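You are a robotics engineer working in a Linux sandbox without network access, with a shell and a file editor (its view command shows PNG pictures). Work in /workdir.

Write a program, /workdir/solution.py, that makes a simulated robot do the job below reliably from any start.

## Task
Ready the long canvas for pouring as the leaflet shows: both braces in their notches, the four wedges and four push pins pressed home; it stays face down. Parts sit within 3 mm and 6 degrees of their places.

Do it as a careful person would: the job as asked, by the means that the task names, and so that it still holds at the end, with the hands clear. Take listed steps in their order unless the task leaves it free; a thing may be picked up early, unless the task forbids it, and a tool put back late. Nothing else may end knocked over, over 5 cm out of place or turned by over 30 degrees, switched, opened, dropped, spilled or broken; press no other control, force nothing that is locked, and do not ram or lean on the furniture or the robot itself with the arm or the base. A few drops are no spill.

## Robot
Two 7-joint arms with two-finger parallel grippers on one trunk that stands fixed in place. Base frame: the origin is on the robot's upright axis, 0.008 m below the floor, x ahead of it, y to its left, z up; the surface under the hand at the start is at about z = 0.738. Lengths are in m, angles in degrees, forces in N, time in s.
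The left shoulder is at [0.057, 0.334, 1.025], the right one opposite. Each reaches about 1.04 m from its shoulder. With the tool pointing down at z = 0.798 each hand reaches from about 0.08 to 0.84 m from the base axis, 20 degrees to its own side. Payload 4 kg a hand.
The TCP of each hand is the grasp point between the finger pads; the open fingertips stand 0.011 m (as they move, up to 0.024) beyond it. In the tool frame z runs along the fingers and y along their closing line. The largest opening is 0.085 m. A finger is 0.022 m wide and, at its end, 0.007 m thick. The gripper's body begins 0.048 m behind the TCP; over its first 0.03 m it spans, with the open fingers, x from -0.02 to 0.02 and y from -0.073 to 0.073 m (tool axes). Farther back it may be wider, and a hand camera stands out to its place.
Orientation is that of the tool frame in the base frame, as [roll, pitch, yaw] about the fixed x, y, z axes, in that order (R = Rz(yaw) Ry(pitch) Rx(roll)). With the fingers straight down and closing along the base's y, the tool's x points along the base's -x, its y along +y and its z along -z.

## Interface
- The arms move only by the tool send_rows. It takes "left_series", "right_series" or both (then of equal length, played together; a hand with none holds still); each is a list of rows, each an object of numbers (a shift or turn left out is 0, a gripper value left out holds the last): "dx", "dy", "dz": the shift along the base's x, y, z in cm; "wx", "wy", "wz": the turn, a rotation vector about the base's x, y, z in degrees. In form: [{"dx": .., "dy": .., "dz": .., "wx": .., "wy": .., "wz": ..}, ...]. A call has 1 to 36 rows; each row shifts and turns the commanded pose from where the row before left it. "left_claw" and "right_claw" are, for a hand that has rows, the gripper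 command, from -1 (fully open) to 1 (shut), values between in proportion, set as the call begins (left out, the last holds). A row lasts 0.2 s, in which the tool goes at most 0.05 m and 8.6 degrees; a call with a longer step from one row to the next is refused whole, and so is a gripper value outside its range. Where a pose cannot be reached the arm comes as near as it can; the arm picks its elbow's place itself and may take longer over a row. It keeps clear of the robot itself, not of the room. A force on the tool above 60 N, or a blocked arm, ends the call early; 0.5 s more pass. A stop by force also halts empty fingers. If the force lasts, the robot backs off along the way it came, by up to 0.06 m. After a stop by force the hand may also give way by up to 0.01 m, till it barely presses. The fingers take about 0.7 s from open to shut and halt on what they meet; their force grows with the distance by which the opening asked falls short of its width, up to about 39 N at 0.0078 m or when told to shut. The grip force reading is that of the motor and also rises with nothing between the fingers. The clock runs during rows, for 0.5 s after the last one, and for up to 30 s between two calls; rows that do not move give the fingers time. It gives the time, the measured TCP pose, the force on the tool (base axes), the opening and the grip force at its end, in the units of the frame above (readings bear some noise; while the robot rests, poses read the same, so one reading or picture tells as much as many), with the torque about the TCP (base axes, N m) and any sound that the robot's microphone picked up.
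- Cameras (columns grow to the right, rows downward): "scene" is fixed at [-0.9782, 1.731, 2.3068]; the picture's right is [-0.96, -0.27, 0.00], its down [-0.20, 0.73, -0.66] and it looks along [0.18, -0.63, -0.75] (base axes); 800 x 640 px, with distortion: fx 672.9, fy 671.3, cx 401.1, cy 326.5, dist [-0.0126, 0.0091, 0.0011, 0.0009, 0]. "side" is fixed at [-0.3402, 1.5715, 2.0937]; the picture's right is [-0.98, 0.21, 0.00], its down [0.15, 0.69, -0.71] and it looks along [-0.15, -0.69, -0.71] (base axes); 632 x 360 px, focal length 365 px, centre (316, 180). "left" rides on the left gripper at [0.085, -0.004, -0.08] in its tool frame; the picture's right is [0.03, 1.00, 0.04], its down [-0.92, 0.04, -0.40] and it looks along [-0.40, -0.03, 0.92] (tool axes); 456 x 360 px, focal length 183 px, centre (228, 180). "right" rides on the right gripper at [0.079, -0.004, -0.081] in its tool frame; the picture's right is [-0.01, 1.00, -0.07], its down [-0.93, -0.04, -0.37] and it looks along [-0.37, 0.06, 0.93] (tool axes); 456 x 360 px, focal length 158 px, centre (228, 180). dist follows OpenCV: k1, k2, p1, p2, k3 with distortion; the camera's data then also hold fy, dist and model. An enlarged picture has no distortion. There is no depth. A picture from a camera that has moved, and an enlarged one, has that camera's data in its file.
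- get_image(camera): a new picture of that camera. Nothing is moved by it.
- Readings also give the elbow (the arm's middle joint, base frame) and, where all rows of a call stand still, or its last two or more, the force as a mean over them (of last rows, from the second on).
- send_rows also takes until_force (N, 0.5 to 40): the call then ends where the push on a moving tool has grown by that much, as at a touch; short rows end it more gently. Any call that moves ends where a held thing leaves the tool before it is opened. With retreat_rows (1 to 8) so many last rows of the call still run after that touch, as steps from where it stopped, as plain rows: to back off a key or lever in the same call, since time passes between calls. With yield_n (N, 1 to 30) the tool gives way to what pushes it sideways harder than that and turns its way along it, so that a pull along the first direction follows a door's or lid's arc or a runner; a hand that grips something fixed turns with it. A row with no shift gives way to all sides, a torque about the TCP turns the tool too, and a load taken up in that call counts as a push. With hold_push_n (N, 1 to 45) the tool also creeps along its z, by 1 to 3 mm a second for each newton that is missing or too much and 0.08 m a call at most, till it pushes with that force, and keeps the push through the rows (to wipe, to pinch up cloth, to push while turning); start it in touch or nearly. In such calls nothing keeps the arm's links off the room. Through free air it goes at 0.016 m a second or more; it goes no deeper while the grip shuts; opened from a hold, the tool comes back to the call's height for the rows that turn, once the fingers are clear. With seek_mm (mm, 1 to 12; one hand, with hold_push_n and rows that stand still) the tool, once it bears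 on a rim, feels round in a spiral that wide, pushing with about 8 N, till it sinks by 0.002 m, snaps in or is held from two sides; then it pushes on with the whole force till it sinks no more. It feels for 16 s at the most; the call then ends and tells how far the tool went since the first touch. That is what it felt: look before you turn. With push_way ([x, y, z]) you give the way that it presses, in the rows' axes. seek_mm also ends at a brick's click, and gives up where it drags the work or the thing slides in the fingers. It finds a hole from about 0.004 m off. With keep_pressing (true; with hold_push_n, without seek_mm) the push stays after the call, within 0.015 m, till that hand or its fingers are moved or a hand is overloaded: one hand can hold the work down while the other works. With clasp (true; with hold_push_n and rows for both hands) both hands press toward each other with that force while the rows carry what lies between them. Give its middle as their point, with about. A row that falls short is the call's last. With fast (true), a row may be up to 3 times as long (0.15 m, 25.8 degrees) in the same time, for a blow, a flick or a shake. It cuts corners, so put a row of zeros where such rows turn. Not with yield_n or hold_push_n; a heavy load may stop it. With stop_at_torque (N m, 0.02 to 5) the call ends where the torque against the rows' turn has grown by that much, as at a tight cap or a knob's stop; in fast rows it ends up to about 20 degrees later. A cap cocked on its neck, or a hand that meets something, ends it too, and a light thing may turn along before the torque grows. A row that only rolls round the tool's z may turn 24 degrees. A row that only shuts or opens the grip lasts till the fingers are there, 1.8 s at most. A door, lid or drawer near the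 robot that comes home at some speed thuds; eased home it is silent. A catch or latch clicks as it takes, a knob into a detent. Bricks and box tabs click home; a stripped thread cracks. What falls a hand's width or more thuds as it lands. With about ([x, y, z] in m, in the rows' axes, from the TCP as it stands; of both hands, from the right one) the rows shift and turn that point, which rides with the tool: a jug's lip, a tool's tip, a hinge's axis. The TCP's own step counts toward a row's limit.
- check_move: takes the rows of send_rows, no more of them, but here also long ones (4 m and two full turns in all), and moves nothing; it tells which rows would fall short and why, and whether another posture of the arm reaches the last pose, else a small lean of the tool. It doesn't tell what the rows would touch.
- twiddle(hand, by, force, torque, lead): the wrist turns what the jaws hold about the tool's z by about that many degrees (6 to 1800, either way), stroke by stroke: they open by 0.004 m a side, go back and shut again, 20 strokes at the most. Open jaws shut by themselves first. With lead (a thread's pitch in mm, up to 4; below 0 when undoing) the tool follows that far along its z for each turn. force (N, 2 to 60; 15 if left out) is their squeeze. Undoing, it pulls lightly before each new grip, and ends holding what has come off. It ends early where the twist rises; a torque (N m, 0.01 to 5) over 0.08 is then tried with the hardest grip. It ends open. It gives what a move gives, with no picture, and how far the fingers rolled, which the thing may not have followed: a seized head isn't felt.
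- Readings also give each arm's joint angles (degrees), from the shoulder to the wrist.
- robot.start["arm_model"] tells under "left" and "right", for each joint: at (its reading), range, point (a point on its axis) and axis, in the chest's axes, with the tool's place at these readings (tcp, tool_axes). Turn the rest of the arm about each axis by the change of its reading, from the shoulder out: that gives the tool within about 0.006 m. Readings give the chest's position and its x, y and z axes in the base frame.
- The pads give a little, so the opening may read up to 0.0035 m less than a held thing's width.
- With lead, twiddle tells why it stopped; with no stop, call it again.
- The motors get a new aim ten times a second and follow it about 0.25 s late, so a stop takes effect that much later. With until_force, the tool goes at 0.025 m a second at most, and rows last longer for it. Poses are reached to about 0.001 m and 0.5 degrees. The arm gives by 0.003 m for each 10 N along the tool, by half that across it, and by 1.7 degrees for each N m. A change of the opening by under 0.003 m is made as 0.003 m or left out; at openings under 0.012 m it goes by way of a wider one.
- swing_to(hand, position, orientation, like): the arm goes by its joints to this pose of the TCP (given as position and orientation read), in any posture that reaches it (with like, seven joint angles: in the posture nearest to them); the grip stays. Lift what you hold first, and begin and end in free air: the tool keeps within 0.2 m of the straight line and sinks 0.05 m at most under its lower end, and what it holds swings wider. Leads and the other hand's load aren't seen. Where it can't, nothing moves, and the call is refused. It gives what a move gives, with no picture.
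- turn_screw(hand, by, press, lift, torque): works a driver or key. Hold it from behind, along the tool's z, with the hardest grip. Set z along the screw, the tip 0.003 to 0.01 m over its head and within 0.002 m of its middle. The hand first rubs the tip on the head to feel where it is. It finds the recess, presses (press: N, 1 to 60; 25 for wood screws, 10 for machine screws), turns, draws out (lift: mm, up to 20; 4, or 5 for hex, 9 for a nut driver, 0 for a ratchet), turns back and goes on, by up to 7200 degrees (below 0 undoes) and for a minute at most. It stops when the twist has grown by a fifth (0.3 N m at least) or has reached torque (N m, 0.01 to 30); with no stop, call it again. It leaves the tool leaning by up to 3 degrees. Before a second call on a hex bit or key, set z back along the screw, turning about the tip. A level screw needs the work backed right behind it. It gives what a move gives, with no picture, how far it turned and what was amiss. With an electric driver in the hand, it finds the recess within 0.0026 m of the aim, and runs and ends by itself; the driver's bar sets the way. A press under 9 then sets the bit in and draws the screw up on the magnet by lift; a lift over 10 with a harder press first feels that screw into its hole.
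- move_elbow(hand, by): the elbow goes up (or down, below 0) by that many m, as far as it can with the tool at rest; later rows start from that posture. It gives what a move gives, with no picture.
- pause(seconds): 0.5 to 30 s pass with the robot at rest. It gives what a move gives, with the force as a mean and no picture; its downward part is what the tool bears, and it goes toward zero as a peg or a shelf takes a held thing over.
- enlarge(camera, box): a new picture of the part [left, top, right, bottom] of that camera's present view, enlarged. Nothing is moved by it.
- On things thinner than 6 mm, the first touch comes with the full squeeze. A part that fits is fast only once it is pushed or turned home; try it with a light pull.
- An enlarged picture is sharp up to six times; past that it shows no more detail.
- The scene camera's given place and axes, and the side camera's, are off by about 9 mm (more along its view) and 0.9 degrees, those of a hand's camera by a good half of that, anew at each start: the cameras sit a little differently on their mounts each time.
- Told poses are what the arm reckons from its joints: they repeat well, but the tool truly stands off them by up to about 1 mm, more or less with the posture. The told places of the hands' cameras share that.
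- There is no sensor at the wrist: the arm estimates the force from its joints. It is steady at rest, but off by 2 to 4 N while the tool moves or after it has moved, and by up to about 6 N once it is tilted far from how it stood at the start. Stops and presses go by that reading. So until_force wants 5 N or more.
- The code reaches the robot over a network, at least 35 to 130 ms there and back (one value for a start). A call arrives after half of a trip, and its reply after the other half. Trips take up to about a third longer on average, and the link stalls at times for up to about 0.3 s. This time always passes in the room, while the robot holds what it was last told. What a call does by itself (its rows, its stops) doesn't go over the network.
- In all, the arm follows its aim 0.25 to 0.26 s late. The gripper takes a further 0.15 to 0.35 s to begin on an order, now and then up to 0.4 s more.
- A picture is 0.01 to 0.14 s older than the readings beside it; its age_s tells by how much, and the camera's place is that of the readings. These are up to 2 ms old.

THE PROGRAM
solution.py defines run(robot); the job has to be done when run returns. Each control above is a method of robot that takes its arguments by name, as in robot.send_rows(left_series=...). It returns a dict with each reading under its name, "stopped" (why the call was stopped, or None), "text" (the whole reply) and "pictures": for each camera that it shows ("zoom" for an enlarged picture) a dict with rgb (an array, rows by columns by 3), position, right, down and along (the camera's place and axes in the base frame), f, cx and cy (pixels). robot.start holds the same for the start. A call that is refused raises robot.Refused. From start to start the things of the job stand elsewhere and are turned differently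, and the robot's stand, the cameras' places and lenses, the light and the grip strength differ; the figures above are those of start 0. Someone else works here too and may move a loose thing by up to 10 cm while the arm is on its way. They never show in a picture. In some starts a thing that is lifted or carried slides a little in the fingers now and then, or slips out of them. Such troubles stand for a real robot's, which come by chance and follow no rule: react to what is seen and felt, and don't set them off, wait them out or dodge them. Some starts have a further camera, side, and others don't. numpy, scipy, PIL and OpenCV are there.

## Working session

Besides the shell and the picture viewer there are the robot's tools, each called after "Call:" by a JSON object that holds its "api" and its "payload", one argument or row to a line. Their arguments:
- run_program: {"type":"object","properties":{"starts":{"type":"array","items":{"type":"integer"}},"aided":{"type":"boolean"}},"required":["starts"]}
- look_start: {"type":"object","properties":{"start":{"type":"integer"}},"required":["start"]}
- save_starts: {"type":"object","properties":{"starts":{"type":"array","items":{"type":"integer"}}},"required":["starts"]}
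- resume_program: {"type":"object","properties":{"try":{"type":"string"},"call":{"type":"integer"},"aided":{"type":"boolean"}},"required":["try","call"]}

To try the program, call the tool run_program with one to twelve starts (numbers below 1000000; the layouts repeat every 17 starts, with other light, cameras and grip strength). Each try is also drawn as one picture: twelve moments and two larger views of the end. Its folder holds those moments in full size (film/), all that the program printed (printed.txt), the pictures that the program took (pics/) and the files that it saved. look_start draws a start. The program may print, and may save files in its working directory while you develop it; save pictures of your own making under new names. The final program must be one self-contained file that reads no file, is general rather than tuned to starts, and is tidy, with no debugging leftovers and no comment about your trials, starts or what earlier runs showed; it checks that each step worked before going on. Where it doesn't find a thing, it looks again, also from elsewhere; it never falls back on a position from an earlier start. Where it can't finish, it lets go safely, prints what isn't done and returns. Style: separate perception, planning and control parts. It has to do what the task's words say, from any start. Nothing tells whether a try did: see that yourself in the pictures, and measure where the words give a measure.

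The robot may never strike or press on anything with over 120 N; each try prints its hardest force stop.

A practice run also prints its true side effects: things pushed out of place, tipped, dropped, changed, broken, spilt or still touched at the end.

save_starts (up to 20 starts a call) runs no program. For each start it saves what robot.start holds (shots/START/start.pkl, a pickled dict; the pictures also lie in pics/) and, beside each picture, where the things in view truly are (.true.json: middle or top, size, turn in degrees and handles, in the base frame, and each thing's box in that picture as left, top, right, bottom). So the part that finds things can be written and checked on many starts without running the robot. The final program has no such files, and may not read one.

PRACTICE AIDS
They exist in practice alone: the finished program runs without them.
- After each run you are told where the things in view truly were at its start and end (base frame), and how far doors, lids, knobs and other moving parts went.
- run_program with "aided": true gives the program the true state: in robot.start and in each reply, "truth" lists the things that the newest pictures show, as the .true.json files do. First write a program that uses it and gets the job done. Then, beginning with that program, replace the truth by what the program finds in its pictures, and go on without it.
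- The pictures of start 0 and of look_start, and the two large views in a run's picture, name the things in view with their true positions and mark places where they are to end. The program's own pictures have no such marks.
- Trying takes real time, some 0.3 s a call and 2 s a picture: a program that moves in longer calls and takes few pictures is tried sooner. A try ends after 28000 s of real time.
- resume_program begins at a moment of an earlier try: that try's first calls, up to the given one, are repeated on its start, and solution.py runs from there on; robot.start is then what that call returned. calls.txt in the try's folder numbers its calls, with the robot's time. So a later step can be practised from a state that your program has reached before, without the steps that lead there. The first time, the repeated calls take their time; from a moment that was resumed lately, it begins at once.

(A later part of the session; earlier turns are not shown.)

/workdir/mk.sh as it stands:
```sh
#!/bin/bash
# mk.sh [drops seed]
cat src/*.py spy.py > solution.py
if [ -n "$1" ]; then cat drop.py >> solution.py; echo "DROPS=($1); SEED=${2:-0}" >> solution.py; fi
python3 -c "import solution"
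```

```bash
cd /workdir && cat src/e_plan.py
```

```text
# ==================================================================================================
# Planning
# ==================================================================================================

UPPER_ARM, FOREARM = 0.4208, 0.3143
OPEN_SPOTS = [(x, side * y) for side in (-1, 1)  # on the board round the canvas, in the canvas frame
              for x, y in ((0.06, 0.275), (-0.04, 0.275), (-0.14, 0.275), (-0.15, 0.37), (-0.15, 0.1))]


def lean_and_yaw(rotation):
    """Splits the tool's orientation into a yaw about the vertical and a lean (rotation vector)."""
    lean = unit(np.cross(-Z, rotation[:, 2])) * angle_between(-Z, rotation[:, 2])
    return lean, heading(turn(-lean) @ rotation[:, 0])


def tool_rotation(lean, yaw):
    return turn(lean) @ turn(Z, yaw) @ FINGERS_DOWN


def wrist_from(shoulder, tool):
    return tool[:3, 3] - WRIST_TO_TCP * tool[:3, 2] - shoulder


def wrist_angles(shoulder, tool):
    """The forearm's twist, the wrist's bend and the hand's roll at a tool pose, with the elbow up."""
    wrist = wrist_from(shoulder, tool)
    distance, hinge = length(wrist), unit(np.cross(Z, wrist))
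    cosine = (distance ** 2 + FOREARM ** 2 - UPPER_ARM ** 2) / (2 * distance * FOREARM)
    forearm = turn(hinge, np.degrees(np.arccos(np.clip(cosine, -1, 1)))) @ unit(wrist)
    knuckle = unit(np.cross(forearm, tool[:3, 2]))
    return (angle_about(forearm, hinge, knuckle), angle_between(forearm, tool[:3, 2]),
            angle_about(-tool[:3, 2], knuckle, -tool[:3, 1]))


def natural_yaw(shoulder, tool):
    """The tool's yaw, counted so that the last joint is less than half a turn from its middle."""
    about = heading(wrist_from(shoulder, tool)) + wrist_angles(shoulder, tool)[2]
    return about + wrapped(lean_and_yaw(tool[:3, :3])[1] - about)


def strain(shoulder, tool):
    """How awkward a tool pose is: 0 is easy, infinity is out of reach."""
    wrist = wrist_from(shoulder, tool)
    at_trunk = wrist[0] < 0.15 and wrist[1] * shoulder[1] < 0
    if at_trunk or not 0.29 < length(wrist) < 0.722 or length(wrist[:2]) < 0.2:
        return np.inf
    twist, bend, roll = np.abs(wrist_angles(shoulder, tool))
    excess = np.maximum(0, [(length(wrist) - 0.68) / 0.042, (twist - 60) / 40, (25 - bend) / 11,
                            (bend - 98) / 10, (roll - 100) / 55])
    return excess.sum() if excess.max() < 1 else np.inf


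def viewpoints(arm, target, distance, obstacles, swings=(0 * Z,), rolls=(0, 60, -60), pitch=6):
    """Tool poses, one a swing, that put the camera as nearly over the target as the arm allows."""
    outward = turn(Z, heading(target - arm.shoulder))
    for lean, roll in sorted(itertools.product(range(-30, 55, 5), rolls),
                             key=lambda choice: abs(choice[0]) + abs(choice[1]) / 10):
        upright = turn(Z, roll) @ turn(Y, -pitch) @ FINGERS_DOWN
        hand = make_pose(distance * Z - upright @ arm.mount[:3, 3], upright)
        tools = [make_pose(target, turn(swing) @ outward @ turn(Y, -lean)) @ hand for swing in swings]
        if all(strain(arm.shoulder, tool) < 0.8 and clearance(apply(tool, hand_points(0)), obstacles) > 0.015
               for tool in tools):
            return tools
    return []


def path(shoulder, start, goal, start_yaw, pace):
    """Evenly spaced tool poses up to the goal, bent outward where the wrist would pass too near the shoulder.

    start_yaw tells how far round the hand is wound at the start.
    """
    start_lean, goal_lean = lean_and_yaw(start[:3, :3])[0], lean_and_yaw(goal[:3, :3])[0]
    shift, spin = goal[:3, 3] - start[:3, 3], natural_yaw(shoulder, goal) - start_yaw
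    count = int(max(length(shift) / pace, (abs(spin) + length(goal_lean - start_lean)) / 7.5)) + 1
    poses = [start]
    for share in np.arange(1, count + 1) / count:
        pose = make_pose(start[:3, 3] + share * shift,
                         tool_rotation(start_lean + share * (goal_lean - start_lean), start_yaw + share * spin))
        wrist = wrist_from(shoulder, pose)
        lack = np.sqrt(max(0.18 ** 2, 0.27 ** 2 - wrist[2] ** 2)) - length(wrist[:2])
        pose = shifted(pose, max(0, lack) * unit(wrist * (1, 1, 0)))
        pieces = int(length((pose - poses[-1])[:3, 3]) / 0.045) + 1
        poses += [blend(poses[-1], pose, (piece + 1) / pieces) for piece in range(pieces)]
    return poses[1:]


def route(shoulder, start, goal, points, canvas):
    """Waypoints up to the goal on which the points (tool frame) keep clear of the leaflet."""
    def drawn_back(pose):
        return shifted(pose, -canvas.pose[:3, 0] * max(0, canvas.local(pose[:3, 3])[0] + 0.03))

    def room(stops):
        poses = [pose for a, b in zip([start] + stops, stops)
                 for pose in path(shoulder, a, b, natural_yaw(shoulder, a), 0.04)]
        return min(clearance(apply(pose, points), [canvas.leaflet_zone()], 0.015) for pose in poses)

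    detours = ([], [drawn_back(start)], [drawn_back(goal)], [drawn_back(start), drawn_back(goal)])
    return max((stops + [goal] for stops in detours if all(strain(shoulder, stop) < 3 for stop in stops)),
               key=room)


# ---- grips and transfers -------------------------------------------------------------------------


@dataclass(frozen=True, eq=False)
class Grip:
    """A way to hold a part."""
    pose: np.ndarray  # of the tool, in the part's frame
    width: float      # of the part between the pads
    opening: float    # with which the fingers come and go
    cost: float


@functools.cache
def seating_grips(kind, scale):
    """The grips with which a kind of part can be put into its seat."""
    def grip(yaw, lean, offset, depth, width, room, cost):
        rotation = turn(Z, yaw) @ turn(Y, -lean) @ FINGERS_DOWN
        tips = turn(Z, yaw) @ (offset, 0, -depth * scale)
        pose = make_pose(tips - fingertip(width) * rotation[:, 2], rotation)
        return Grip(pose, width * scale, width * scale + 2 * room, cost + (lean / 15) ** 2 / 2)

    found = []
    for lean in range(-40 if kind is PIN else -30, 31, 10):
        corner = 0.011 * np.sin(np.radians(abs(lean)))
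        if kind is BRACE:
            found += [grip(0, lean, offset, depth - corner, 0.0235, room, abs(offset) / 0.03 + shallow + tight)
                      for offset in np.arange(-3, 4) * 0.015
                      for depth, shallow in ((0.0125, 0), (0.008, 1.5))
                      for room, tight in ((0.009, 0), (0.0035, 0.8))]
        elif kind is WEDGE:
            found += [grip(0, lean, 0, 0.0105 - corner / 2, 0.0061, 0.007, 0),
                      grip(90, lean, 0, 0.0105 - corner, 0.0217, 0.006, 2)]
        else:
            found += [grip(0, lean, 0, 0.014 - corner / 2, 0.0221, 0.007, 0)]
    if kind is WEDGE:  # with a corner of the pads only, for one that lies flat
        found += [grip(90, -30, 0.0093, 0.0105, 0.0217, 0.006, 2.5)]
    return found


def top_grips(part):
    """Grips from above on a part, however it lies."""
    own = part.at(np.eye(4))
    points, down = own.points - own.middle, -part.pose[2, :3]
    offsets = (0, -0.03, 0.03) if part.kind is BRACE else (-0.005, 0.005)
    found = []
    for closing in np.r_[np.eye(3), -np.eye(3)]:
        if abs(closing @ down) > 0.7 or np.ptp(points @ closing) > 0.04:
            continue
        inward = unit(down - (down @ closing) * closing)
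        axes = np.c_[np.cross(closing, inward), closing, inward]
        for offset, lean, room, sparing in itertools.product(offsets, (0, -15, 15), (0.007, 0.003), (0, 0.005)):
            near = (points @ axes)[np.abs(points @ axes[:, 0] - offset) < 0.011]
            depth = min(near[:, 2].max() - 0.0015, near[:, 2].min() + 0.019) - sparing
            if depth > min(0, near[:, 2].min() + 0.008):
                width = np.ptp(near[near[:, 2] < depth, 1])
                rotation = axes @ turn(Y, lean)
                tips = (offset, (near[:, 1].min() + near[:, 1].max()) / 2, depth - 0.003 * bool(lean))
                pose = make_pose(own.middle + axes @ tips - fingertip(width) * rotation[:, 2], rotation)
                cost = 3 * abs(closing @ down) + abs(closing[2]) + bool(lean) + (0.007 - room + sparing) / 0.005
                found.append(Grip(pose, width, np.ptp(near[:, 1]) + 2 * room, cost))
    return found


def twins(part):
    """The poses that leave the part looking the same."""
    return [part.pose @ make_pose(rotation=turn(Z, yaw))
            for yaw in range(0, 360, 30 if part.kind is PIN else 180)]


def way_out(tool):
    """The steepest direction in which the open fingers can leave a part."""
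    return unit(Z - tool[2, 1] * tool[:3, 1])


def best_hold(shoulder, poses, grip, obstacles):
    """The cost and the tool pose of the easiest way to have that grip on a part at one of the poses."""
    best = np.inf, None
    for tool in (pose @ grip.pose for pose in poses):
        if tool[2, 2] < -0.35:
            cost = (max(strain(shoulder, tool), strain(shoulder, shifted(tool, 0.07 * Z)))
                    + abs(wrist_angles(shoulder, tool)[2]) / 300 + 2 * abs(tool[2, 1]))
            if cost < best[0]:
                room = clearance(apply(tool, hand_points(round(grip.opening, 3))), obstacles, 0.003)
                cost += (0.003 - room) / 0.001
                if room > 0.0005 and cost < best[0]:
                    best = cost, tool
    return best


@dataclass
class Transfer:
    """One arm takes a part, with the tool at a pose, and brings it to its goal."""
    cost: float
    arm: object
    part: Part
    grip: Grip
    take: np.ndarray
    goal: Part
    relay: bool = False  # whether the goal is only a stop on the way to a seat


def plan_transfer(arms, part, goal, obstacles, grips=None, limit=12):
    """The easiest transfer, or None. Of the arms, the first is preferred."""
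    best, short = None, 0.003 * Z  # the last bit of the way is felt, and the hand may stop short of it
    starts, ends = twins(part), [shifted(pose, short) for pose in twins(goal)]
    grips = seating_grips(part.kind, part.scale) if grips is None else grips
    for grip, (rank, arm) in itertools.product(sorted(grips, key=lambda grip: grip.cost), enumerate(arms)):
        cost = grip.cost + 1.5 * rank
        if cost < limit:
            taking, take = best_hold(arm.shoulder, starts, grip, obstacles)
            if cost + taking < limit:
                putting, put = best_hold(arm.shoulder, ends, grip, obstacles)
                if cost + taking + putting < limit:
                    limit = cost + taking + putting
                    best = Transfer(limit, arm, part, grip, take,
                                    goal.at(shifted(put, -short) @ inverse(grip.pose)))
    return best


def on_board(part, rotation, spot, canvas):
    """The part with that rotation, touching the board at a spot of the canvas frame."""
    turned = part.at(make_pose(rotation=rotation))
    foot = np.r_[turned.middle[:2], turned.points[:, 2].min()]
    return part.at(shifted(turned.pose, canvas.point((*spot, -CANVAS_DEPTH)) - foot))


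def plan_relay(arms, scene, part, goal):
    """A transfer that lays the part on the open board so that it can go to its goal from there, or None.

    A part that stands on the wrong face is put down tipped, and topples onto the right one.
    """
    obstacles, rotation, grips = scene.obstacles(part), part.pose[:3, :3], top_grips(part)
    up = rotation @ part.kind.lying[2]
    askew = turn(unit(np.cross(Z, up)) @ rotation, max(0, angle_between(Z, up) - 48))
    rests = []
    for spot, yaw in itertools.product(OPEN_SPOTS, range(0, 360, 15)):
        rest = on_board(part, scene.canvas.pose[:3, :3] @ turn(Z, yaw) @ part.kind.lying, spot, scene.canvas)
        if clearance(rest.points + 0.009 * Z, obstacles) > 0.008:
            onward = plan_transfer(arms, rest, goal, obstacles, limit=min([10] + [cost for cost, _ in rests]) + 1)
            if onward:
                rests.append((onward.cost, on_board(part, rest.pose[:3, :3] @ askew, spot, scene.canvas)))
    best = None
    for cost, rest in sorted(rests, key=lambda rest: rest[0])[:12]:
        relay = plan_transfer(arms, part, rest, obstacles, grips, best.cost - cost if best else 10)
        if relay:
            best = replace(relay, cost=relay.cost + cost, relay=True)
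    return best


def plan_way(arms, scene, part, goal):
    """The first transfer on the part's way to its goal, or None."""
    return plan_transfer(arms, part, goal, scene.obstacles(part)) or plan_relay(arms, scene, part, goal)


def plan_next(arms, scene, kind):
    """Shares the loose parts out among the open seats; returns the next pair and its transfer.

    A part that lies on the canvas goes first. Far seats come before near ones, which are easier to
    reach with a part that has to be picked up lying.
    """
    parts, seats = scene.loose_of(kind), scene.open_seats(kind)
    ways = {(part, seat): plan_way(arms, scene, part, scene.canvas.seated(kind, seat))
            for part in parts for seat in seats}
    costs = {pair: way.cost + 10 * way.relay if way else 50 for pair, way in ways.items()}
    pairs = min((list(zip(parts, order)) for order in itertools.permutations(seats)),
                key=lambda pairs: sum(map(costs.get, pairs)))
    part, seat = min(pairs, key=lambda pair: (not scene.canvas.covers(pair[0].middle), -pair[1][0], costs[pair]))
    return part, seat, ways[part, seat]


def fingertips_on(arm, part, obstacles):
    """The tool pose that sets the shut fingertips on the middle of the part's top, or None."""
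    top = np.r_[part.middle[:2], part.middle[2] + min(np.ptp(part.points[:, 2]) / 2, 0.0115)]
    tops = twins(part if part.upright else Part(PIN, make_pose(top), 1))
    for lean in (0, 10, -10, 20, -20):
        tips = make_pose(rotation=turn(Y, lean) @ FINGERS_DOWN) @ make_pose(-fingertip(0) * Z)
        cost, tool = best_hold(arm.shoulder, tops, Grip(tips, 0, 0, 0), obstacles)
        if cost < 4:
            return tool
    return None


def plan_drag(arms, scene, part, goal):
    """A short slide that brings a hemmed-in part to where it can be gripped, or None."""
    others = replace(scene, loose=[other for other in scene.loose if other is not part])
    obstacles = others.obstacles()
    body = part.points + 0.005 * Z
    foot = np.r_[part.middle[:2], part.points[:, 2].min() - 0.003] + np.c_[0.01 * circle(4), np.zeros(4)]
    room = min(clearance(body, obstacles) - 0.0005, 0.001)
    slides = []
    for distance, way in itertools.product((0.02, 0.04), circle(12)):
        slide = distance * scene.canvas.pose[:3, :2] @ way
        if (all(clearance(body + share * slide, obstacles) > room for share in (0.25, 0.5, 0.75, 1))
                and all(clearance(point[None] + slide, obstacles) < 0.001 for point in foot)):
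            transfer = plan_way(arms, others, part.at(shifted(part.pose, slide)), goal)
            if transfer:
                slides.append((transfer.cost + 10 * (transfer.relay + distance), slide))
    return min(slides, key=lambda slide: slide[0])[1] if slides else None


def entry_offsets(canvas, kind, seat):
    """Where to try a part's way in, one try after the other; a wedge keeps to the notch's bevelled wall."""
    outward, left = np.sign(seat[0] or 1) * canvas.pose[:3, 0], canvas.pose[:3, 1]
    tries = {BRACE: [(0, 0), (0, 1.5), (0, -1.5), (0, 3), (0, -3)],
             WEDGE: [(0.6, 0), (2, 0), (-0.8, 0), (1, 2), (1, -2), (3.4, 0), (-2.2, 0)],
             PIN: [(0, 0), (2.5, 0), (-2.5, 0), (0, 2.5), (0, -2.5), (0, 0)]}[kind]
    return [(a * outward + b * left) / 1000 for a, b in tries]


def parked(shoulder):
    return make_pose(shoulder + (0.24, np.sign(shoulder[1]) * 0.19, 0.07), FINGERS_DOWN)


def search_rounds(canvas, last_seen):
    """Spots to look at for parts, round by round, each round with the slant of its views."""
    def grid(xs, ys):
        return [canvas.point((x, y, -CANVAS_DEPTH)) for y in ys for x in xs]

    if last_seen is not None:
        x, y, _ = canvas.local(last_seen)
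        yield grid([x], [y]), 0 * Z
    yield grid((-0.1, 0.08), (0.44, 0.22, 0, -0.22, -0.44)), 0 * Z
    yield grid((-0.15, 0.02, 0.2), (-0.58, -0.34, -0.11, 0.11, 0.34, 0.58)), 15 * canvas.pose[:3, 0]
```

```bash
cd /workdir && cat src/g_arm.py
```

```text
# ==================================================================================================
# Control
# ==================================================================================================

TOUCH_FORCE = 6.0
PUSH_FORCES = {BRACE: 10.0, WEDGE: 25.0, PIN: 50.0}  # the most that a held part is pushed with
PRESS_FORCE = 50.0  # the most that the shut fingertips press with
SHUT = 0.004  # the opening at which the fingers hide least of the picture
MOST_STEPS, MOST_SETBACKS = 24, 8  # for one seat


class Setback(Exception):
    """A step didn't work out; the job looks again and tries anew."""


class Arm:
    """One arm with its gripper and camera."""

    def __init__(self, robot, side):
        self.robot, self.side = robot, side
        self.reading = robot.start
        self.shoulder = np.add(robot.start["chest position"], robot.start["arm_model"][side]["point"][1])
        self.aim = self.pose
        self.whole_picture = robot.get_image(camera=side)["pictures"][side]
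        self.mount = inverse(self.pose) @ camera_pose(self.whole_picture)
        self.correction = np.eye(4)
        self.calibrated = False
        self.free_force = self.force  # what the force read before the last touch
        self.heard_snap = False

    @property
    def pose(self):
        rotation = Rotation.from_euler("xyz", self.reading[f"{self.side}_orientation"], degrees=True)
        return make_pose(self.reading[f"{self.side}_position"], rotation.as_matrix())

    @property
    def force(self):
        return np.array(self.reading[f"{self.side}_contact_force"])

    @property
    def opening(self):
        return self.reading[f"{self.side}_gripper_width"]

    @property
    def wound_up(self):
        """Whether the shoulder has flipped over, which takes its joints toward their stops."""
        return np.abs(self.reading[f"{self.side}_joint angles"])[[0, 2, 4]].max() > 125

    def unwind(self):
        self.reading = self.robot.swing_to(
            hand=self.side, position=self.reading[f"{self.side}_position"],
            orientation=self.reading[f"{self.side}_orientation"], like=[0, 20, 0, 90, 0, 70, 0])
        self.aim = self.pose

    def path_to(self, goal, pace):
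        """The way from the commanded pose to the goal that keeps the last joint off its stops."""
        forearm = wrist_from(self.reading[f"{self.side}_elbow"], self.pose)
        roll = self.reading[f"{self.side}_joint angles"][6] * (1 if self.side == "right" else -1)
        now = heading(forearm) + roll
        return path(self.shoulder, self.aim, goal, now + wrapped(lean_and_yaw(self.aim[:3, :3])[1] - now), pace)

    def follow(self, poses, opening=None, **options):
        """Runs through the poses; tells whether the call was stopped on the way."""
        if opening is not None:
            options[f"{self.side}_claw"] = float(np.clip(1 - 2 * opening / FULL_OPENING, -1, 1))
        for first in range(0, len(poses), 36):
            rows = []
            for pose in poses[first:first + 36]:
                step = np.r_[100 * (pose[:3, 3] - self.aim[:3, 3]),
                             rotation_vector(pose[:3, :3] @ self.aim[:3, :3].T)]
                rows.append(dict(zip(("dx", "dy", "dz", "wx", "wy", "wz"), step.tolist())))
                self.aim = pose
            self.reading = self.robot.send_rows(**{f"{self.side}_series": rows}, **options)
            self.heard_snap |= "snap" in self.reading["text"]
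            if self.reading["stopped"] or "out of reach" in self.reading["text"]:
                self.aim = self.pose
                return True
        return False

    def move(self, goal, pace=0.04, opening=None):
        """A move through free air that ends at rest."""
        for _ in range(2):
            if not self.follow(self.path_to(goal, pace) + [goal] * 2, opening):
                self.aim = blend(self.aim, self.pose, 0.35)  # keeps the sum of the rows from straying
                return
            if self.reading["stopped"]:
                raise Setback(f"the {self.side} arm {self.reading['stopped']}")
            self.reading = self.robot.move_elbow(hand=self.side, by=0.2)
            self.aim = self.pose
        raise Setback(f"the {self.side} arm fell short of a pose")

    def settle(self, goal):
        """A slow move that makes up for what the arm falls short of the goal."""
        for _ in range(5):
            self.move(goal, pace=0.008)
            if length((goal - self.pose)[:2, 3]) < 0.0006:
                break

    def lower(self, to_height, along=Z):
        """Goes down till it touches something; tells whether it did."""
        self.free_force, self.heard_snap = self.force, False
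        goal = shifted(self.aim, (to_height - self.pose[2, 3]) * along / along[2])
        return self.follow(self.path_to(goal, 0.002), until_force=TOUCH_FORCE)

    def set_fingers(self, opening):
        self.follow([self.aim] * 6, opening)

    def push_down(self, most):
        """After a touch, pushes ever harder till a snap or that force, then eases off.

        The arm springs outward and tips under a load, so the aim is led against that.
        """
        start = self.pose
        outward = (start[:3, 3] - self.shoulder) * (1, 1, 0)
        step = 0.0045 * (length(outward) * Z + 0.25 * outward)
        for _ in range(30):
            force, drift = self.force - self.free_force, self.pose[:3, 3] - start[:3, 3]
            if self.heard_snap or force[2] > most or length(drift) > 0.014:
                break
            tipped = rotation_vector(self.pose[:3, :3] @ start[:3, :3].T)
            aim = make_pose(self.aim[:3, 3] - step + (0.00012 * force - 0.6 * drift) * (1, 1, 0),
                            turn(-0.6 * tipped) @ self.aim[:3, :3])
            if self.follow([aim]):
                break
        self.follow(self.path_to(self.pose, 0.006))

    def look(self, target=None, span=None):
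        """A view from where the hand is: whole, or enlarged to show the span round the target."""
        if target is None:
            picture = self.robot.get_image(camera=self.side)["pictures"][self.side]
        else:
            whole = self.outlook()
            full = np.array(whole.free.shape[::-1])
            size = full * np.clip(span / whole.pixel_size(target) / full[1], 1 / 6, 1)
            corner = np.clip(whole.project(target) - size / 2, 0, full - size)
            box = np.r_[corner, corner + size].round().astype(int).tolist()
            picture = self.robot.enlarge(camera=self.side, box=box)["pictures"]["zoom"]
        return View(picture, self.mount, self.correction, self.opening)

    def outlook(self):
        """The geometry of the camera's present view, without a new picture."""
        camera = self.pose @ self.mount
        placed = dict(zip(("right", "down", "along", "position"), camera[:3].T))
        return View({**self.whole_picture, **placed}, self.mount, self.correction, self.opening)
```

```bash
cd /workdir && cat src/h_job.py
```

```text
class Job:
    """Works through the leaflet, one arm at a time."""

    def __init__(self, robot):
        self.troubles = Setback, robot.Refused
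        self.arms = [Arm(robot, "right"), Arm(robot, "left")]  # the one at work comes first
        self.scene = None
        self.canvas_known = False  # whether the arm at work has measured it since it was last touched
        self.seen_by = {}          # loose part -> the arm that measured it
        self.last_seen = None      # about where a part went out of sight
        self.held = None           # the part in the hand, in the tool frame
        self.taken_from = None

    @property
    def arm(self):
        return self.arms[0]

    # ---- getting about ---------------------------------------------------------------------------

    def load_points(self):
        return hand_points(SHUT) if self.held is None else np.r_[hand_points(SHUT), self.held.points]

    def raised(self, tool):
        """The tool pose, lifted till hand and load pass over everything on the board."""
        lowest = apply(tool, self.load_points())[:, 2].min()
        return shifted(tool, max(0, self.scene.canvas.pose[2, 3] + 0.04 - lowest) * Z)

    def rise(self):
        goal = self.raised(self.arm.aim)
        if goal[2, 3] > self.arm.aim[2, 3] + 0.005:
            self.arm.move(goal, pace=0.008)

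    def follow_route(self, goal, opening):
        for stop in route(self.arm.shoulder, self.arm.aim, goal, self.load_points(), self.scene.canvas):
            self.arm.move(stop, *((0.025, None) if self.held else (0.04, opening)))

    def travel(self, goal, opening=SHUT):
        self.rise()
        if self.arm.wound_up and not self.held:
            with contextlib.suppress(*self.troubles):
                self.follow_route(parked(self.arm.shoulder), SHUT)
                self.arm.unwind()
        self.follow_route(goal, opening)

    def change_arms(self):
        self.travel(parked(self.arm.shoulder))
        self.arms.reverse()
        self.canvas_known = False

    # ---- looking at the canvas -------------------------------------------------------------------

    def views_of(self, target, distance, span, swings=(0 * Z,)):
        views = []
        for tool in viewpoints(self.arm, target, distance, self.scene.obstacles(), swings):
            self.travel(tool)
            views.append(self.arm.look(target, span))
        return views

    def sight_rings(self, numbers, within):
        """Sightings of those rings from where the hand is."""
        sightings = []
        for number in numbers:
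            ring = self.scene.canvas.rings()[number]
            if self.arm.outlook().sees(ring):
                view = self.arm.look(ring, 2 * within + 0.04)
                pixel = find_ring(view, ring, within)
                if pixel is not None:
                    sightings.append((view, number, pixel))
        return sightings

    def visit_rings(self, numbers, within, distance, **stance):
        """Sightings of those rings from over their middle."""
        middle = self.scene.canvas.rings()[numbers].mean(0)
        for tool in viewpoints(self.arm, middle, distance, self.scene.obstacles(), **stance):
            self.travel(tool)
        return self.sight_rings(numbers, within)

    def find_canvas(self):
        self.arms[1].move(parked(self.arms[1].shoulder), opening=SHUT)
        for ahead, left in ((0.36, 0.11), (0.46, 0), (0.36, -0.15), (0.4, 0.3)):
            try:
                self.arm.move(make_pose(self.arm.shoulder + (ahead, left, 0.055), FINGERS_DOWN), opening=SHUT)
                canvas = spot_canvas(self.arm.look())
                if canvas is not None:
                    self.scene = Scene(canvas, [], [])
                    return self.calibrate((50, 50, 5, 20, 6))
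            except self.troubles as trouble:
                print(f"{trouble}; looking again")
        raise Setback("the canvas wasn't found")

    def calibrate(self, doubt):
        """Measures the canvas from several sides, and with it how the camera sits on the hand."""
        arm, scene, guess = self.arm, self.scene, self.scene.canvas
        rings = list(np.argsort(np.abs(length(guess.rings() - arm.shoulder) - 0.55)))
        stances = [(rings, 0.28, 80, 22), (rings, 0.28, -80, 22), (rings, 0.22, 0, 6)]
        stances += [([ring], 0.16, roll, 6) for ring in rings[:2] for roll in (90, 0, -90)]
        sightings = self.sight_rings(rings, 0.03)
        for numbers, distance, roll, pitch in stances + [(None, 0, 0, 0)]:
            scene.canvas, arm.correction, misses = fit_canvas(sightings, guess, np.eye(4),
                                                              doubt + (4, 4, 6, 0.6, 0.6, 0.6))
            if numbers:
                sightings += self.visit_rings(numbers, 0.1 * distance, distance, rolls=[roll], pitch=pitch)
        if np.sum(misses < 0.0012) < 7:
            scene.canvas = guess
            raise Setback("the canvas's corner holes weren't made out")
        arm.calibrated = True

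    def check_canvas(self):
        """Measures the canvas anew if it was touched, since it has play between its cleats."""
        scene = self.scene
        if not self.arm.calibrated:
            self.calibrate((3, 3, 0.5, 1, 0.2))
        rings = [PIN.seats.index(seat) for seat in scene.open_seats(PIN)]
        for within, distance in ((0.008, 0.18), (0.04, 0.25)):
            if not self.canvas_known:
                sightings = [seen for ring in rings for seen in self.visit_rings([ring], within, distance)]
                canvas, _, misses = fit_canvas(sightings, scene.canvas, self.arm.correction, (9, 9, 1, 0.01, 0.1))
                if np.sum(misses < 0.0015) >= min(2, len(rings)):
                    scene.canvas, self.canvas_known = canvas, True
        if not self.canvas_known:
            raise Setback("the canvas's corner holes weren't made out")

    # ---- looking at parts ------------------------------------------------------------------------

    def close_views(self, part, slant=1.0, crosswise=False):
        """Close pictures of a part from two sides."""
        if part.kind is BRACE:
            distance, span, swing = 0.28, 0.23, 12 * part.pose[:3, 0]
        else:
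            distance, span, swing = 0.19, 0.09, 17 * unit((part.middle - self.arm.shoulder) * (1, 1, 0))
        swing = slant * (np.cross(Z, swing) if crosswise else swing)
        return self.views_of(part.middle, distance, span, (swing, -swing))

    def add_loose(self, rough):
        """Takes a close look at what may be a part, and a closer one if it doesn't stand as usual."""
        scene, views = self.scene, self.close_views(rough)
        least, clear = (0.7, 0.82) if rough.kind is BRACE else (0.55, 0.68)
        part = views and measure_loose(views, rough, scene.canvas, scene.solids())
        if part and part.score > 0.6 * least and not (part.upright and part.score > clear):
            part = measure_fallen(views + self.close_views(part, 1.2, crosswise=True), part, scene.solids())
        if part and part.score > least and not overlaps(part, scene.parts()):
            scene.loose.append(part)
            self.seen_by[part] = self.arm

    def gather(self, needed):
        """Searches ever more widely till no part of the needed kind is missing."""
        scene = self.scene
        for spots, swing in search_rounds(scene.canvas, self.last_seen):
            if not scene.missing(needed):
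                break
            if len(spots) > 1 and self.arm.side != "right":
                self.change_arms()
            views = [view for spot in spots for view in self.views_of(spot, 0.36, 0.39, [swing])]
            for kind in filter(scene.missing, KINDS):
                for rough in candidates(views, scene, kind)[:scene.missing(kind) + 4]:
                    if scene.missing(kind) and not overlaps(rough, scene.parts()):
                        self.add_loose(rough)
        self.last_seen = None

    def forget(self, part):
        self.scene.loose.remove(part)
        self.last_seen = part.middle

    def still_holds(self):
        if self.held and self.arm.opening < 0.002:
            self.last_seen, self.held = apply(self.arm.pose, self.held.middle), None
        return self.held is not None

    def check_held(self):
        """Looks how the part sits in the fingers."""
        part = self.held.at(self.arm.pose @ self.held.pose)
        target = apply(self.arm.pose, (0.05, 0, 0.02)) if part.kind is BRACE else part.middle
        part = measure_held(self.arm.look(target, 0.15 if part.kind is BRACE else 0.06), part)
        self.held = part.at(inverse(self.arm.pose) @ part.pose)

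    # ---- handling --------------------------------------------------------------------------------

    def approach(self, part, tool, opening):
        """Comes to rest over a loose part and makes sure that it is still there."""
        self.travel(self.raised(shifted(tool, 0.022 * way_out(tool))), opening)
        view = self.arm.look(part.middle, 0.2 if part.kind is BRACE else 0.07)
        self.forget(part)
        seen = measure_again(view, part, self.scene.solids())
        if seen is None:
            raise Setback(f"the {part.kind.name} is no longer where it was")
        if part.upright:
            part, tool = seen, seen.pose @ inverse(part.pose) @ tool
        self.arm.settle(shifted(tool, 0.022 * way_out(tool)))
        return part, tool

    def take(self, transfer):
        """Grips a loose part and lifts it. Beside a low one the fingertips first feel for the ground."""
        arm, grip = self.arm, transfer.grip
        part, tool = self.approach(transfer.part, transfer.take, grip.opening)
        gap = apply(tool, np.vstack(hand_hulls(grip.opening)))[:, 2].min() - part.points[:, 2].min()
        low = part.kind is not BRACE and gap < 0.004
        if arm.lower(tool[2, 3] - 0.007 * low, way_out(tool)):
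            if arm.pose[2, 3] > tool[2, 3] + 0.004:
                raise Setback(f"the fingers met something on their way to the {part.kind.name}")
            if low:
                tool[2, 3] = arm.pose[2, 3] + gap
        if low:
            arm.move(tool)
        arm.set_fingers(0)
        if abs(arm.opening - grip.width) > (0.0055 if transfer.relay else 0.003) or arm.opening < 0.002:
            arm.set_fingers(max(grip.opening, arm.opening + 0.008))
            raise Setback(f"the fingers didn't close on the {part.kind.name}")
        slip = (inverse(arm.pose) @ tool)[:3, 3] * (1, 0, 1)
        self.held, self.taken_from = part.at(shifted(inverse(grip.pose), slip)), part.at(tool @ inverse(grip.pose))
        self.rise()

    def set_down(self, goal, aside=0 * Z):
        """Lowers the held part toward the goal till it touches."""
        tool = goal.pose @ inverse(self.held.pose)
        over_cloth = -0.05 * tool[:3, 0] * (1, 1, 0) * (goal.kind is BRACE)  # a plain ground for its end
        self.travel(self.raised(shifted(tool, over_cloth)))
        self.check_held()
        tool = shifted(goal.pose @ inverse(self.held.pose), aside)
        self.arm.settle(shifted(tool, 0.022 * Z))
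        self.canvas_known = False
        self.arm.lower(tool[2, 3] - 0.01)
        if not self.still_holds():
            raise Setback(f"the {goal.kind.name} slipped out of the fingers")

    def let_go(self, opening):
        arm = self.arm
        arm.set_fingers(opening)
        self.last_seen, self.held = apply(arm.pose, self.held.middle), None
        arm.move(shifted(arm.aim, 0.02 * way_out(arm.aim)), pace=0.008)
        self.rise()

    def insert(self, goal, seat):
        """Feels for the held part's way into its seat and pushes it in."""
        def proud():
            return (self.arm.pose @ self.held.pose - goal.pose)[2, 3]

        for count, aside in enumerate(entry_offsets(self.scene.canvas, goal.kind, seat)):
            self.set_down(goal, aside)
            if proud() < 0.0095 + 0.0005 * count:
                self.arm.push_down(PUSH_FORCES[goal.kind])
                if self.arm.heard_snap or proud() < 0.35 * -(seat[2] + goal.shape[-1, 0, 2]):
                    return
        raise Setback(f"the {goal.kind.name} didn't go in")

    def press(self, goal, obstacles):
        """Presses a part in its seat with the shut fingertips; tells whether it is home then."""
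        arm, tool = self.arm, fingertips_on(self.arm, goal, obstacles)
        if tool is None:
            return False
        self.travel(self.raised(tool), opening=0)
        arm.settle(shifted(tool, 0.016 * Z))
        if not arm.lower(tool[2, 3] - 0.006):
            return False
        arm.push_down(PRESS_FORCE)
        return arm.heard_snap or abs(apply(arm.pose, hand_points(0))[:, 2].min() - goal.pose[2, 3]) < 0.003

    def is_home(self, kind, seat):
        """Whether the part just put in is home. A wedge or pin that wasn't both heard and seen is pressed."""
        scene, snapped = self.scene, self.arm.heard_snap
        if kind is BRACE:
            self.check_canvas()
        goal = scene.canvas.seated(kind, seat)
        views = self.close_views(goal)
        seen = bool(views) and sits_well(measure_seated(views, goal, scene.solids((kind, seat))), goal)
        if kind is BRACE or seen == snapped:
            return seen
        return self.press(goal, scene.obstacles((kind, seat))) or snapped

    def fill(self, seat, transfer):
        kind = transfer.part.kind
        self.take(transfer)
        self.insert(transfer.goal, seat)
        self.scene.filled.append((kind, seat))
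        self.let_go(transfer.grip.opening)
        if not self.is_home(kind, seat):
            self.scene.filled.remove((kind, seat))
            raise Setback(f"the {kind.name} isn't in its place")
        self.last_seen = None

    def lay_out(self, transfer):
        self.take(transfer)
        self.set_down(transfer.goal)
        self.let_go(transfer.grip.opening)

    def drag(self, part, goal):
        """Slides a part that can't be gripped over the ground, under the shut fingertips."""
        arm = self.arm
        slide = plan_drag(self.arms, self.scene, part, goal)
        tool = fingertips_on(arm, part, self.scene.obstacles(part))
        if slide is None or tool is None:
            self.forget(part)
            if slide is not None:
                self.change_arms()
            raise Setback(f"the {part.kind.name} can't be gripped where it lies")
        part, tool = self.approach(part, tool, SHUT)
        self.canvas_known = False
        if arm.lower(tool[2, 3] - 0.01):
            arm.move(shifted(arm.aim, -0.002 * Z))
            arm.move(shifted(arm.aim, slide), pace=0.0025)
        self.last_seen = part.middle + slide

    def empty_hand(self):
        """Puts a part that is still held back where it came from, or else down where the hand is."""
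        try:
            if self.still_holds():
                self.set_down(self.taken_from)
        except self.troubles:
            self.arm.lower(self.arm.pose[2, 3] - 0.12 * self.still_holds())
        if self.still_holds():
            self.let_go(self.arm.opening + 0.01)

    # ---- the job ---------------------------------------------------------------------------------

    def advance(self, kind):
        """One step toward having all parts of that kind in their seats."""
        scene = self.scene
        self.empty_hand()
        self.check_canvas()
        if self.last_seen is not None or not scene.loose_of(kind):
            self.gather(kind)
            self.check_canvas()
        if not scene.loose_of(kind):
            raise Setback(f"a {kind.name} wasn't found")
        part, seat, transfer = plan_next(self.arms, scene, kind)
        if transfer is None:
            self.drag(part, scene.canvas.seated(kind, seat))
        elif transfer.arm is not self.arm:
            self.change_arms()
        elif self.seen_by[part] is not self.arm:
            self.forget(part)
            self.add_loose(part)
        elif transfer.relay:
            self.lay_out(transfer)
        else:
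            self.fill(seat, transfer)

    def fill_one(self, kind):
        """Goes on till one more seat of that kind is filled."""
        before, setbacks = len(self.scene.filled), 0
        for _ in range(MOST_STEPS):
            try:
                self.advance(kind)
            except self.troubles as trouble:
                print(f"Setback: {trouble}")
                self.arm.aim = self.arm.pose
                setbacks += 1
            if len(self.scene.filled) > before:
                return
            if setbacks == MOST_SETBACKS:
                break
        raise Setback(f"no way was found to seat another {kind.name}")

    def work(self):
        self.find_canvas()
        for kind in KINDS:
            while self.scene.open_seats(kind):
                self.fill_one(kind)

    def clear_hands(self):
        if self.scene is not None:
            self.empty_hand()
            self.travel(parked(self.arm.shoulder))

    def undone(self):
        counts = {kind: len(self.scene.open_seats(kind) if self.scene else kind.seats) for kind in KINDS}
        return [f"{count} {kind.name}(s)" for kind, count in counts.items() if count]


def run(robot):
    job = Job(robot)
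    for stage in (job.work, job.clear_hands):
        try:
            stage()
        except job.troubles as trouble:
            print(f"Stopped: {trouble}")
    print(f"Not in place: {', '.join(job.undone())}" if job.undone() else "The canvas is ready for pouring.")
```

```bash
cd /workdir && cat t7.py && timeout 560 python3 t7.py | sed 's/([^)]*)//g'
```

```text
from t5 import *
from multiprocessing import Pool
TT={int(D['name'])%17:D['truth'] for D in all009()}
def one(i):
    out=[];t0=time.time()
    for kind in (WEDGE,PIN):
        S=scene_from_truth(TT.get(i) or truth(i))
        for k in KINDS[:KINDS.index(kind)]:
            S.loose=[p for p in S.loose if p.kind is not k]; S.filled+=[(k,s) for s in k.seats]
        p=S.loose_of(kind)[0]; p.pose=on_board(p,turn(Z,40)@kind.lying,(0,0),S.canvas).pose; p.pose[2,3]+=.0015
        for seat in kind.seats:
            g=S.canvas.seated(kind,seat); r=plan_relay(arms,S,p,g)
            if r is None: out.append('NONE'); continue
            o=plan_transfer(arms,r.goal,g,S.obstacles(p))
            out.append('%s%.0f>%s%.1f(%.2f,%.2f)'%(r.arm.side,r.cost,o.arm.side,o.cost,*S.canvas.local(r.goal.middle)[:2]))
        out.append('|')
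    return ' '.join([str(i),*out,'%.0fs'%(time.time()-t0)]).replace('0.','.')
if __name__=='__main__':
    for s in Pool(2).imap(one,range(17)): print(s,flush=True)
0 R7>R6.3 R7>R6.3 R9>L8.3 R10>L9.5 | R4>R4.0 R4>R3.9 R5>R4.1 R5>R4.1 | 9s
1 R7>R6.2 R7>R6.2 R7>R6.8 R10>L8.9 | R5>R4.4 R5>R4.5 R5>R4.6 R5>R4.4 | 11s
2 R7>R6.6 R7>R6.7 NONE NONE | R5>R4.5 R5>R4.6 R5>R4.7 R5>R4.6 | 10s
3 R7>R5.8 R7>R5.8 R7>R6.4 R9>L8.2 | R5>R4.2 R5>R4.3 R5>R4.4 R5>R4.3 | 10s
4 R6>R5.7 R6>R5.8 R9>L9.0 NONE | R5>R4.4 R5>R4.3 R5>R4.5 R5>R4.5 | 9s
5 R7>R5.9 R7>R6.0 R7>R6.4 R9>L8.4 | R5>R4.4 R5>R4.5 R5>R4.6 R5>R4.5 | 11s
6 R7>R6.0 R7>R6.1 R8>R7.3 R10>L9.4 | R4>R4.0 R4>R4.1 R5>R4.2 R5>R4.1 | 9s
7 R7>R6.2 R7>R6.2 R9>L8.3 NONE | R5>R4.6 R5>R4.7 R5>R4.7 R5>R4.7 | 9s
8 R7>R6.1 R7>R6.1 R9>L8.0 NONE | R5>R4.6 R5>R4.7 R5>R4.8 R5>R4.7 | 10s
9 R6>R5.7 R6>R5.7 R7>R6.6 R9>L8.3 | R5>R4.6 R5>R4.7 R5>R4.8 R5>R4.7 | 11s
10 R8>R7.2 R8>R7.0 R9>L8.3 NONE | R4>R3.8 R4>R3.8 R4>R3.9 R4>R3.9 | 8s
11 R7>R6.2 R7>R6.5 R9>L7.9 NONE | R5>R4.3 R5>R4.3 R5>R4.5 R5>R4.4 | 10s
12 R7>R6.1 R7>R6.1 R9>L8.1 R10>L9.1 | R5>R4.6 R5>R4.7 R5>R4.8 R5>R4.7 | 10s
13 R7>R6.3 R7>R6.3 R10>L9.4 NONE | R5>R4.8 R5>R4.8 R5>R5.0 R5>R4.9 | 9s
14 R7>R6.2 R7>R6.2 R9>L8.4 NONE | R4>R4.0 R4>R4.0 R5>R4.1 R5>R4.1 | 9s
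15 R8>L7.2 R8>L7.1 R8>L7.5 R8>L7.7 | R4>R4.0 R4>R4.1 R5>R4.2 R4>R4.1 | 10s
16 R7>R6.8 R7>R6.8 R9>L8.4 NONE | R5>R4.6 R5>R4.7 R5>R4.7 R5>R4.7 | 9s
```

```bash
cd /workdir && cat spy.py drop.py ev.sh mv.sh pic.py ed.py; ls runs runs/013 | head -40
```

```text
# ---------------------------------------------------------------- development logging
import pickle, time, traceback
_run = run
_print = print
def run(robot):
    G = globals(); log = []; st = dict(n=0, truth=[]); out = open('log.txt', 'w')
    np.set_printoptions(precision=4, suppress=True, linewidth=200, legacy='1.25')
    def say(*a): _print('[%d]' % st['n'], *a, file=out, flush=True)
    def both(*a): say('!!', *a); _print(st['n'], *[str(x)[:90] for x in a])
    G['print'] = both
    class Spy:
        start = robot.start; Refused = robot.Refused
        def __getattr__(s, name):
            def f(**k):
                r = getattr(robot, name)(**k); st['n'] += 1
                if name in ('enlarge', 'get_image'):
                    st['truth'] = [t for t in r.get('truth', []) if t['name'] in ('canvas brace', 'canvas wedge', 'giant push pin', 'long blank canvas')]
                    log.append(dict(fn='truth', n=st['n'], truth=st['truth']))
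                else:
                    sd = 'left' if 'left_series' in k or k.get('hand') == 'left' else 'right'
                    heard = [l for l in r['text'].split('\n') if 'heard' in l or 'out of reach' in l]
                    say('  .', r['time_s'], sd[0], r[sd + '_position'], r[sd + '_orientation'], 'F', r[sd + '_contact_force'], 'w', r[sd + '_gripper_width'], 'q', np.round(r[sd + '_joint angles']).astype(int), (r['stopped'] or '')[:140], *heard)
                return r
            return f
    def pk(o):
        if isinstance(o, View): return ('view', dict(n=o.n, focal=o.focal, centre=o.centre, told=o.told, pose=o.pose, tool=o.tool, opening=o.opening))
        if isinstance(o, Part): return ('part', o.kind.name, o.pose, o.scale, o.score, o.sight)
        if isinstance(o, Kind): return ('kind', o.name)
        if isinstance(o, Canvas): return ('canvas', o.pose, o.scale)
        if isinstance(o, Box): return ('box', o.pose, o.half)
        if isinstance(o, Scene): return ('scene', pk(o.canvas), pk(o.loose), [(k.name, s) for k, s in o.filled])
        if isinstance(o, (list, tuple)): return [pk(x) for x in o]
        return o
    def show(o):
        if isinstance(o, Part):
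            T = [t for t in st['truth'] if o.kind.name in t['name']]; s = ''
            c = apply(o.pose, (0, 0, o.shape[-1, 0, 2] / 2))
            if T:
                t = min(T, key=lambda t: length(c - t['centre'])); s = ' err %s tyaw %s ttilt %s' % (((c - t['centre']) * 1000).round(1), t['yaw'], t['tilt'])
            return '<%s %s yaw %.1f tilt %.1f s %.2f%s>' % (o.kind.name, c, heading(o.pose[:, 0]), angle_between(Z, o.pose[:3, 2]), o.score, s)
        if isinstance(o, Canvas): return '<canvas %s %.2f %.4f %s>' % (o.pose[:3, 3], heading(o.pose[:, 0]), o.scale, [(t['centre'][:2], t['foot_top_z'][1]) for t in st['truth'] if 'blank' in t['name']])
        if isinstance(o, Transfer): return '<%s cost %.1f grip %s lean %d w %.4f/%.4f>' % (o.arm.side, o.cost, o.grip.pose[:3, 3], round(angle_between(-Z, o.grip.pose[:3, 2])), o.grip.width, o.grip.opening)
        if isinstance(o, (list, tuple)): return '(' + ' '.join(show(x) for x in o[:8]) + ')'
        if isinstance(o, np.ndarray): return str(o[:3, 3]) if o.shape == (4, 4) else str(o)
        if isinstance(o, float): return '%.4f' % o
        return getattr(o, 'side', getattr(o, 'name', str(o)[:30]))
    def wrap(name, keep):
        f = G[name]
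        def g(*a, **k):
            r = f(*a, **k); say(name, show(r))
            if keep: log.append(dict(fn=name, n=st['n'], args=pk(a), out=pk(r), truth=st['truth']))
            return r
        G[name] = g
    for name in list(G):
        if name.startswith('measure_') or name in ('candidates', 'fit_canvas'): wrap(name, True)
        if name in ('plan_next', 'plan_drag', 'sits_well'): wrap(name, False)
    look = Arm.look
    def look2(s, *a, **k): v = look(s, *a, **k); v.n = st['n']; return v
    Arm.look = look2
    def trace(cls, name):
        f = getattr(cls, name)
        def g(s, *a, **k):
            say('>', name); r = f(s, *a, **k)
            if r is not None: say('<', name, show(r))
            return r
        setattr(cls, name, g)
    for name in ('take', 'set_down', 'let_go', 'insert', 'drag', 'press', 'calibrate', 'lay_out', 'is_home', 'change_arms'):
        if hasattr(Job, name): trace(Job, name)
    trace(Arm, 'push_down')
    t0 = time.process_time()
    try: (G.get('devrun') or _run)(Spy())
    except Exception: both(traceback.format_exc()[-80:]); say(traceback.format_exc())
    pickle.dump(log, open('log.pkl', 'wb')); say('cpu', time.process_time() - t0)


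def devrun(robot):
    rng = np.random.default_rng(int(abs(robot.start['right_position'][0]) * 1e4) + SEED)
    todo = {k: sorted(rng.choice(len(k.seats), n, replace=False) + np.arange(n)) for k, n in zip(KINDS, DROPS)}
    count = {k: 0 for k in KINDS}
    insert = Job.insert
    def insert2(self, goal, seat):
        k = goal.kind; count[k] += 1
        if count[k] - 1 in todo[k]:
            arm = self.arm
            end = self.raised(goal.pose @ inverse(self.held.pose))
            stops = route(arm.shoulder, arm.aim, end, self.load_points(), self.scene.canvas)
            for s in stops[:-1]: arm.move(s, 0.025)
            P = arm.path_to(end, 0.025); n = rng.integers(0, len(P))
            if n: arm.follow(P[:n])
            arm.move(self.raised(arm.aim @ make_pose(rotation=turn(X, rng.choice([-1, 1]) * rng.uniform(8, 25)))))
            arm.set_fingers(0.06); arm.set_fingers(0)
            raise Setback('DEV DROP ' + k.name)
        return insert(self, goal, seat)
    Job.insert = insert2
    _run(robot)
#!/bin/bash
# ev.sh run from to [width] : events only
grep -v '  \. ' runs/$1/log.txt | grep -v 'candidates\|fit_canvas\|> set_down\|> let_go\|> is_home\|> insert\|> take\|sits_well' | awk -v a=$2 -v b=$3 '{n=substr($1,2)+0; if(n>=a&&n<=b) print}' | sed 's/measure_//; s/push pin/pin/; s/plan_next (<[^>]*>/plan/; s/  */ /g' | cut -c1-${4:-150}
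#!/bin/bash
awk -v a=$2 -v b=$3 '{n=substr($1,2)+0; if(n>=a&&n<=b) print}' runs/$1/log.txt | grep '  \. ' | sed 's/stopped in row/STOP/; s/(\(right\|left\) hand)//; s/the force on the tool changed by as much as was.*/touch/; s/hand out of reach, approached as far as the arm can//; s/(1 is at the shoulder)//; s/, / /g; s/  */ /g' | cut -c1-${4:-190}
from dev import *
d='runs/'+sys.argv[1]; P=picmap(d); ns=[int(n) for n in sys.argv[4:]]
mont([cv2.imread(P[n]) for n in ns],'v/a.png',int(sys.argv[2]),float(sys.argv[3]),[str(n) for n in ns])
def sub(path,a,b,n=1):
    path='/workdir/src/'+path; s=open(path).read(); assert s.count(a)>=1,(path,a); open(path,'w').write(s.replace(a,b,n))
def between(path,a,b,new):
    path='/workdir/src/'+path; s=open(path).read(); i=s.index(a); j=s.index(b,i+1) if b else len(s); open(path,'w').write(s[:i]+new+s[j:])
runs:
002_start6
003_start0
004_start0
006_start0
007_start0
008_start12
009_start1
009_start10
009_start12
009_start13
009_start14
009_start15
009_start17
009_start21
009_start4
009_start5
009_start6
009_start8
010_start0
010_start1
010_start12
011_start0
011_start1
011_start10
011_start12
011_start2
011_start3
011_start4
011_start5
011_start6
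011_start7
011_start8
011_start9
012_start13
012_start16
013_start11
013_start13
013_start14
013_start15ls: cannot access 'runs/013': No such file or directory
```

```bash
cd /workdir && ./mk.sh && cp -r src src_013b
```

```text
(no output)
```

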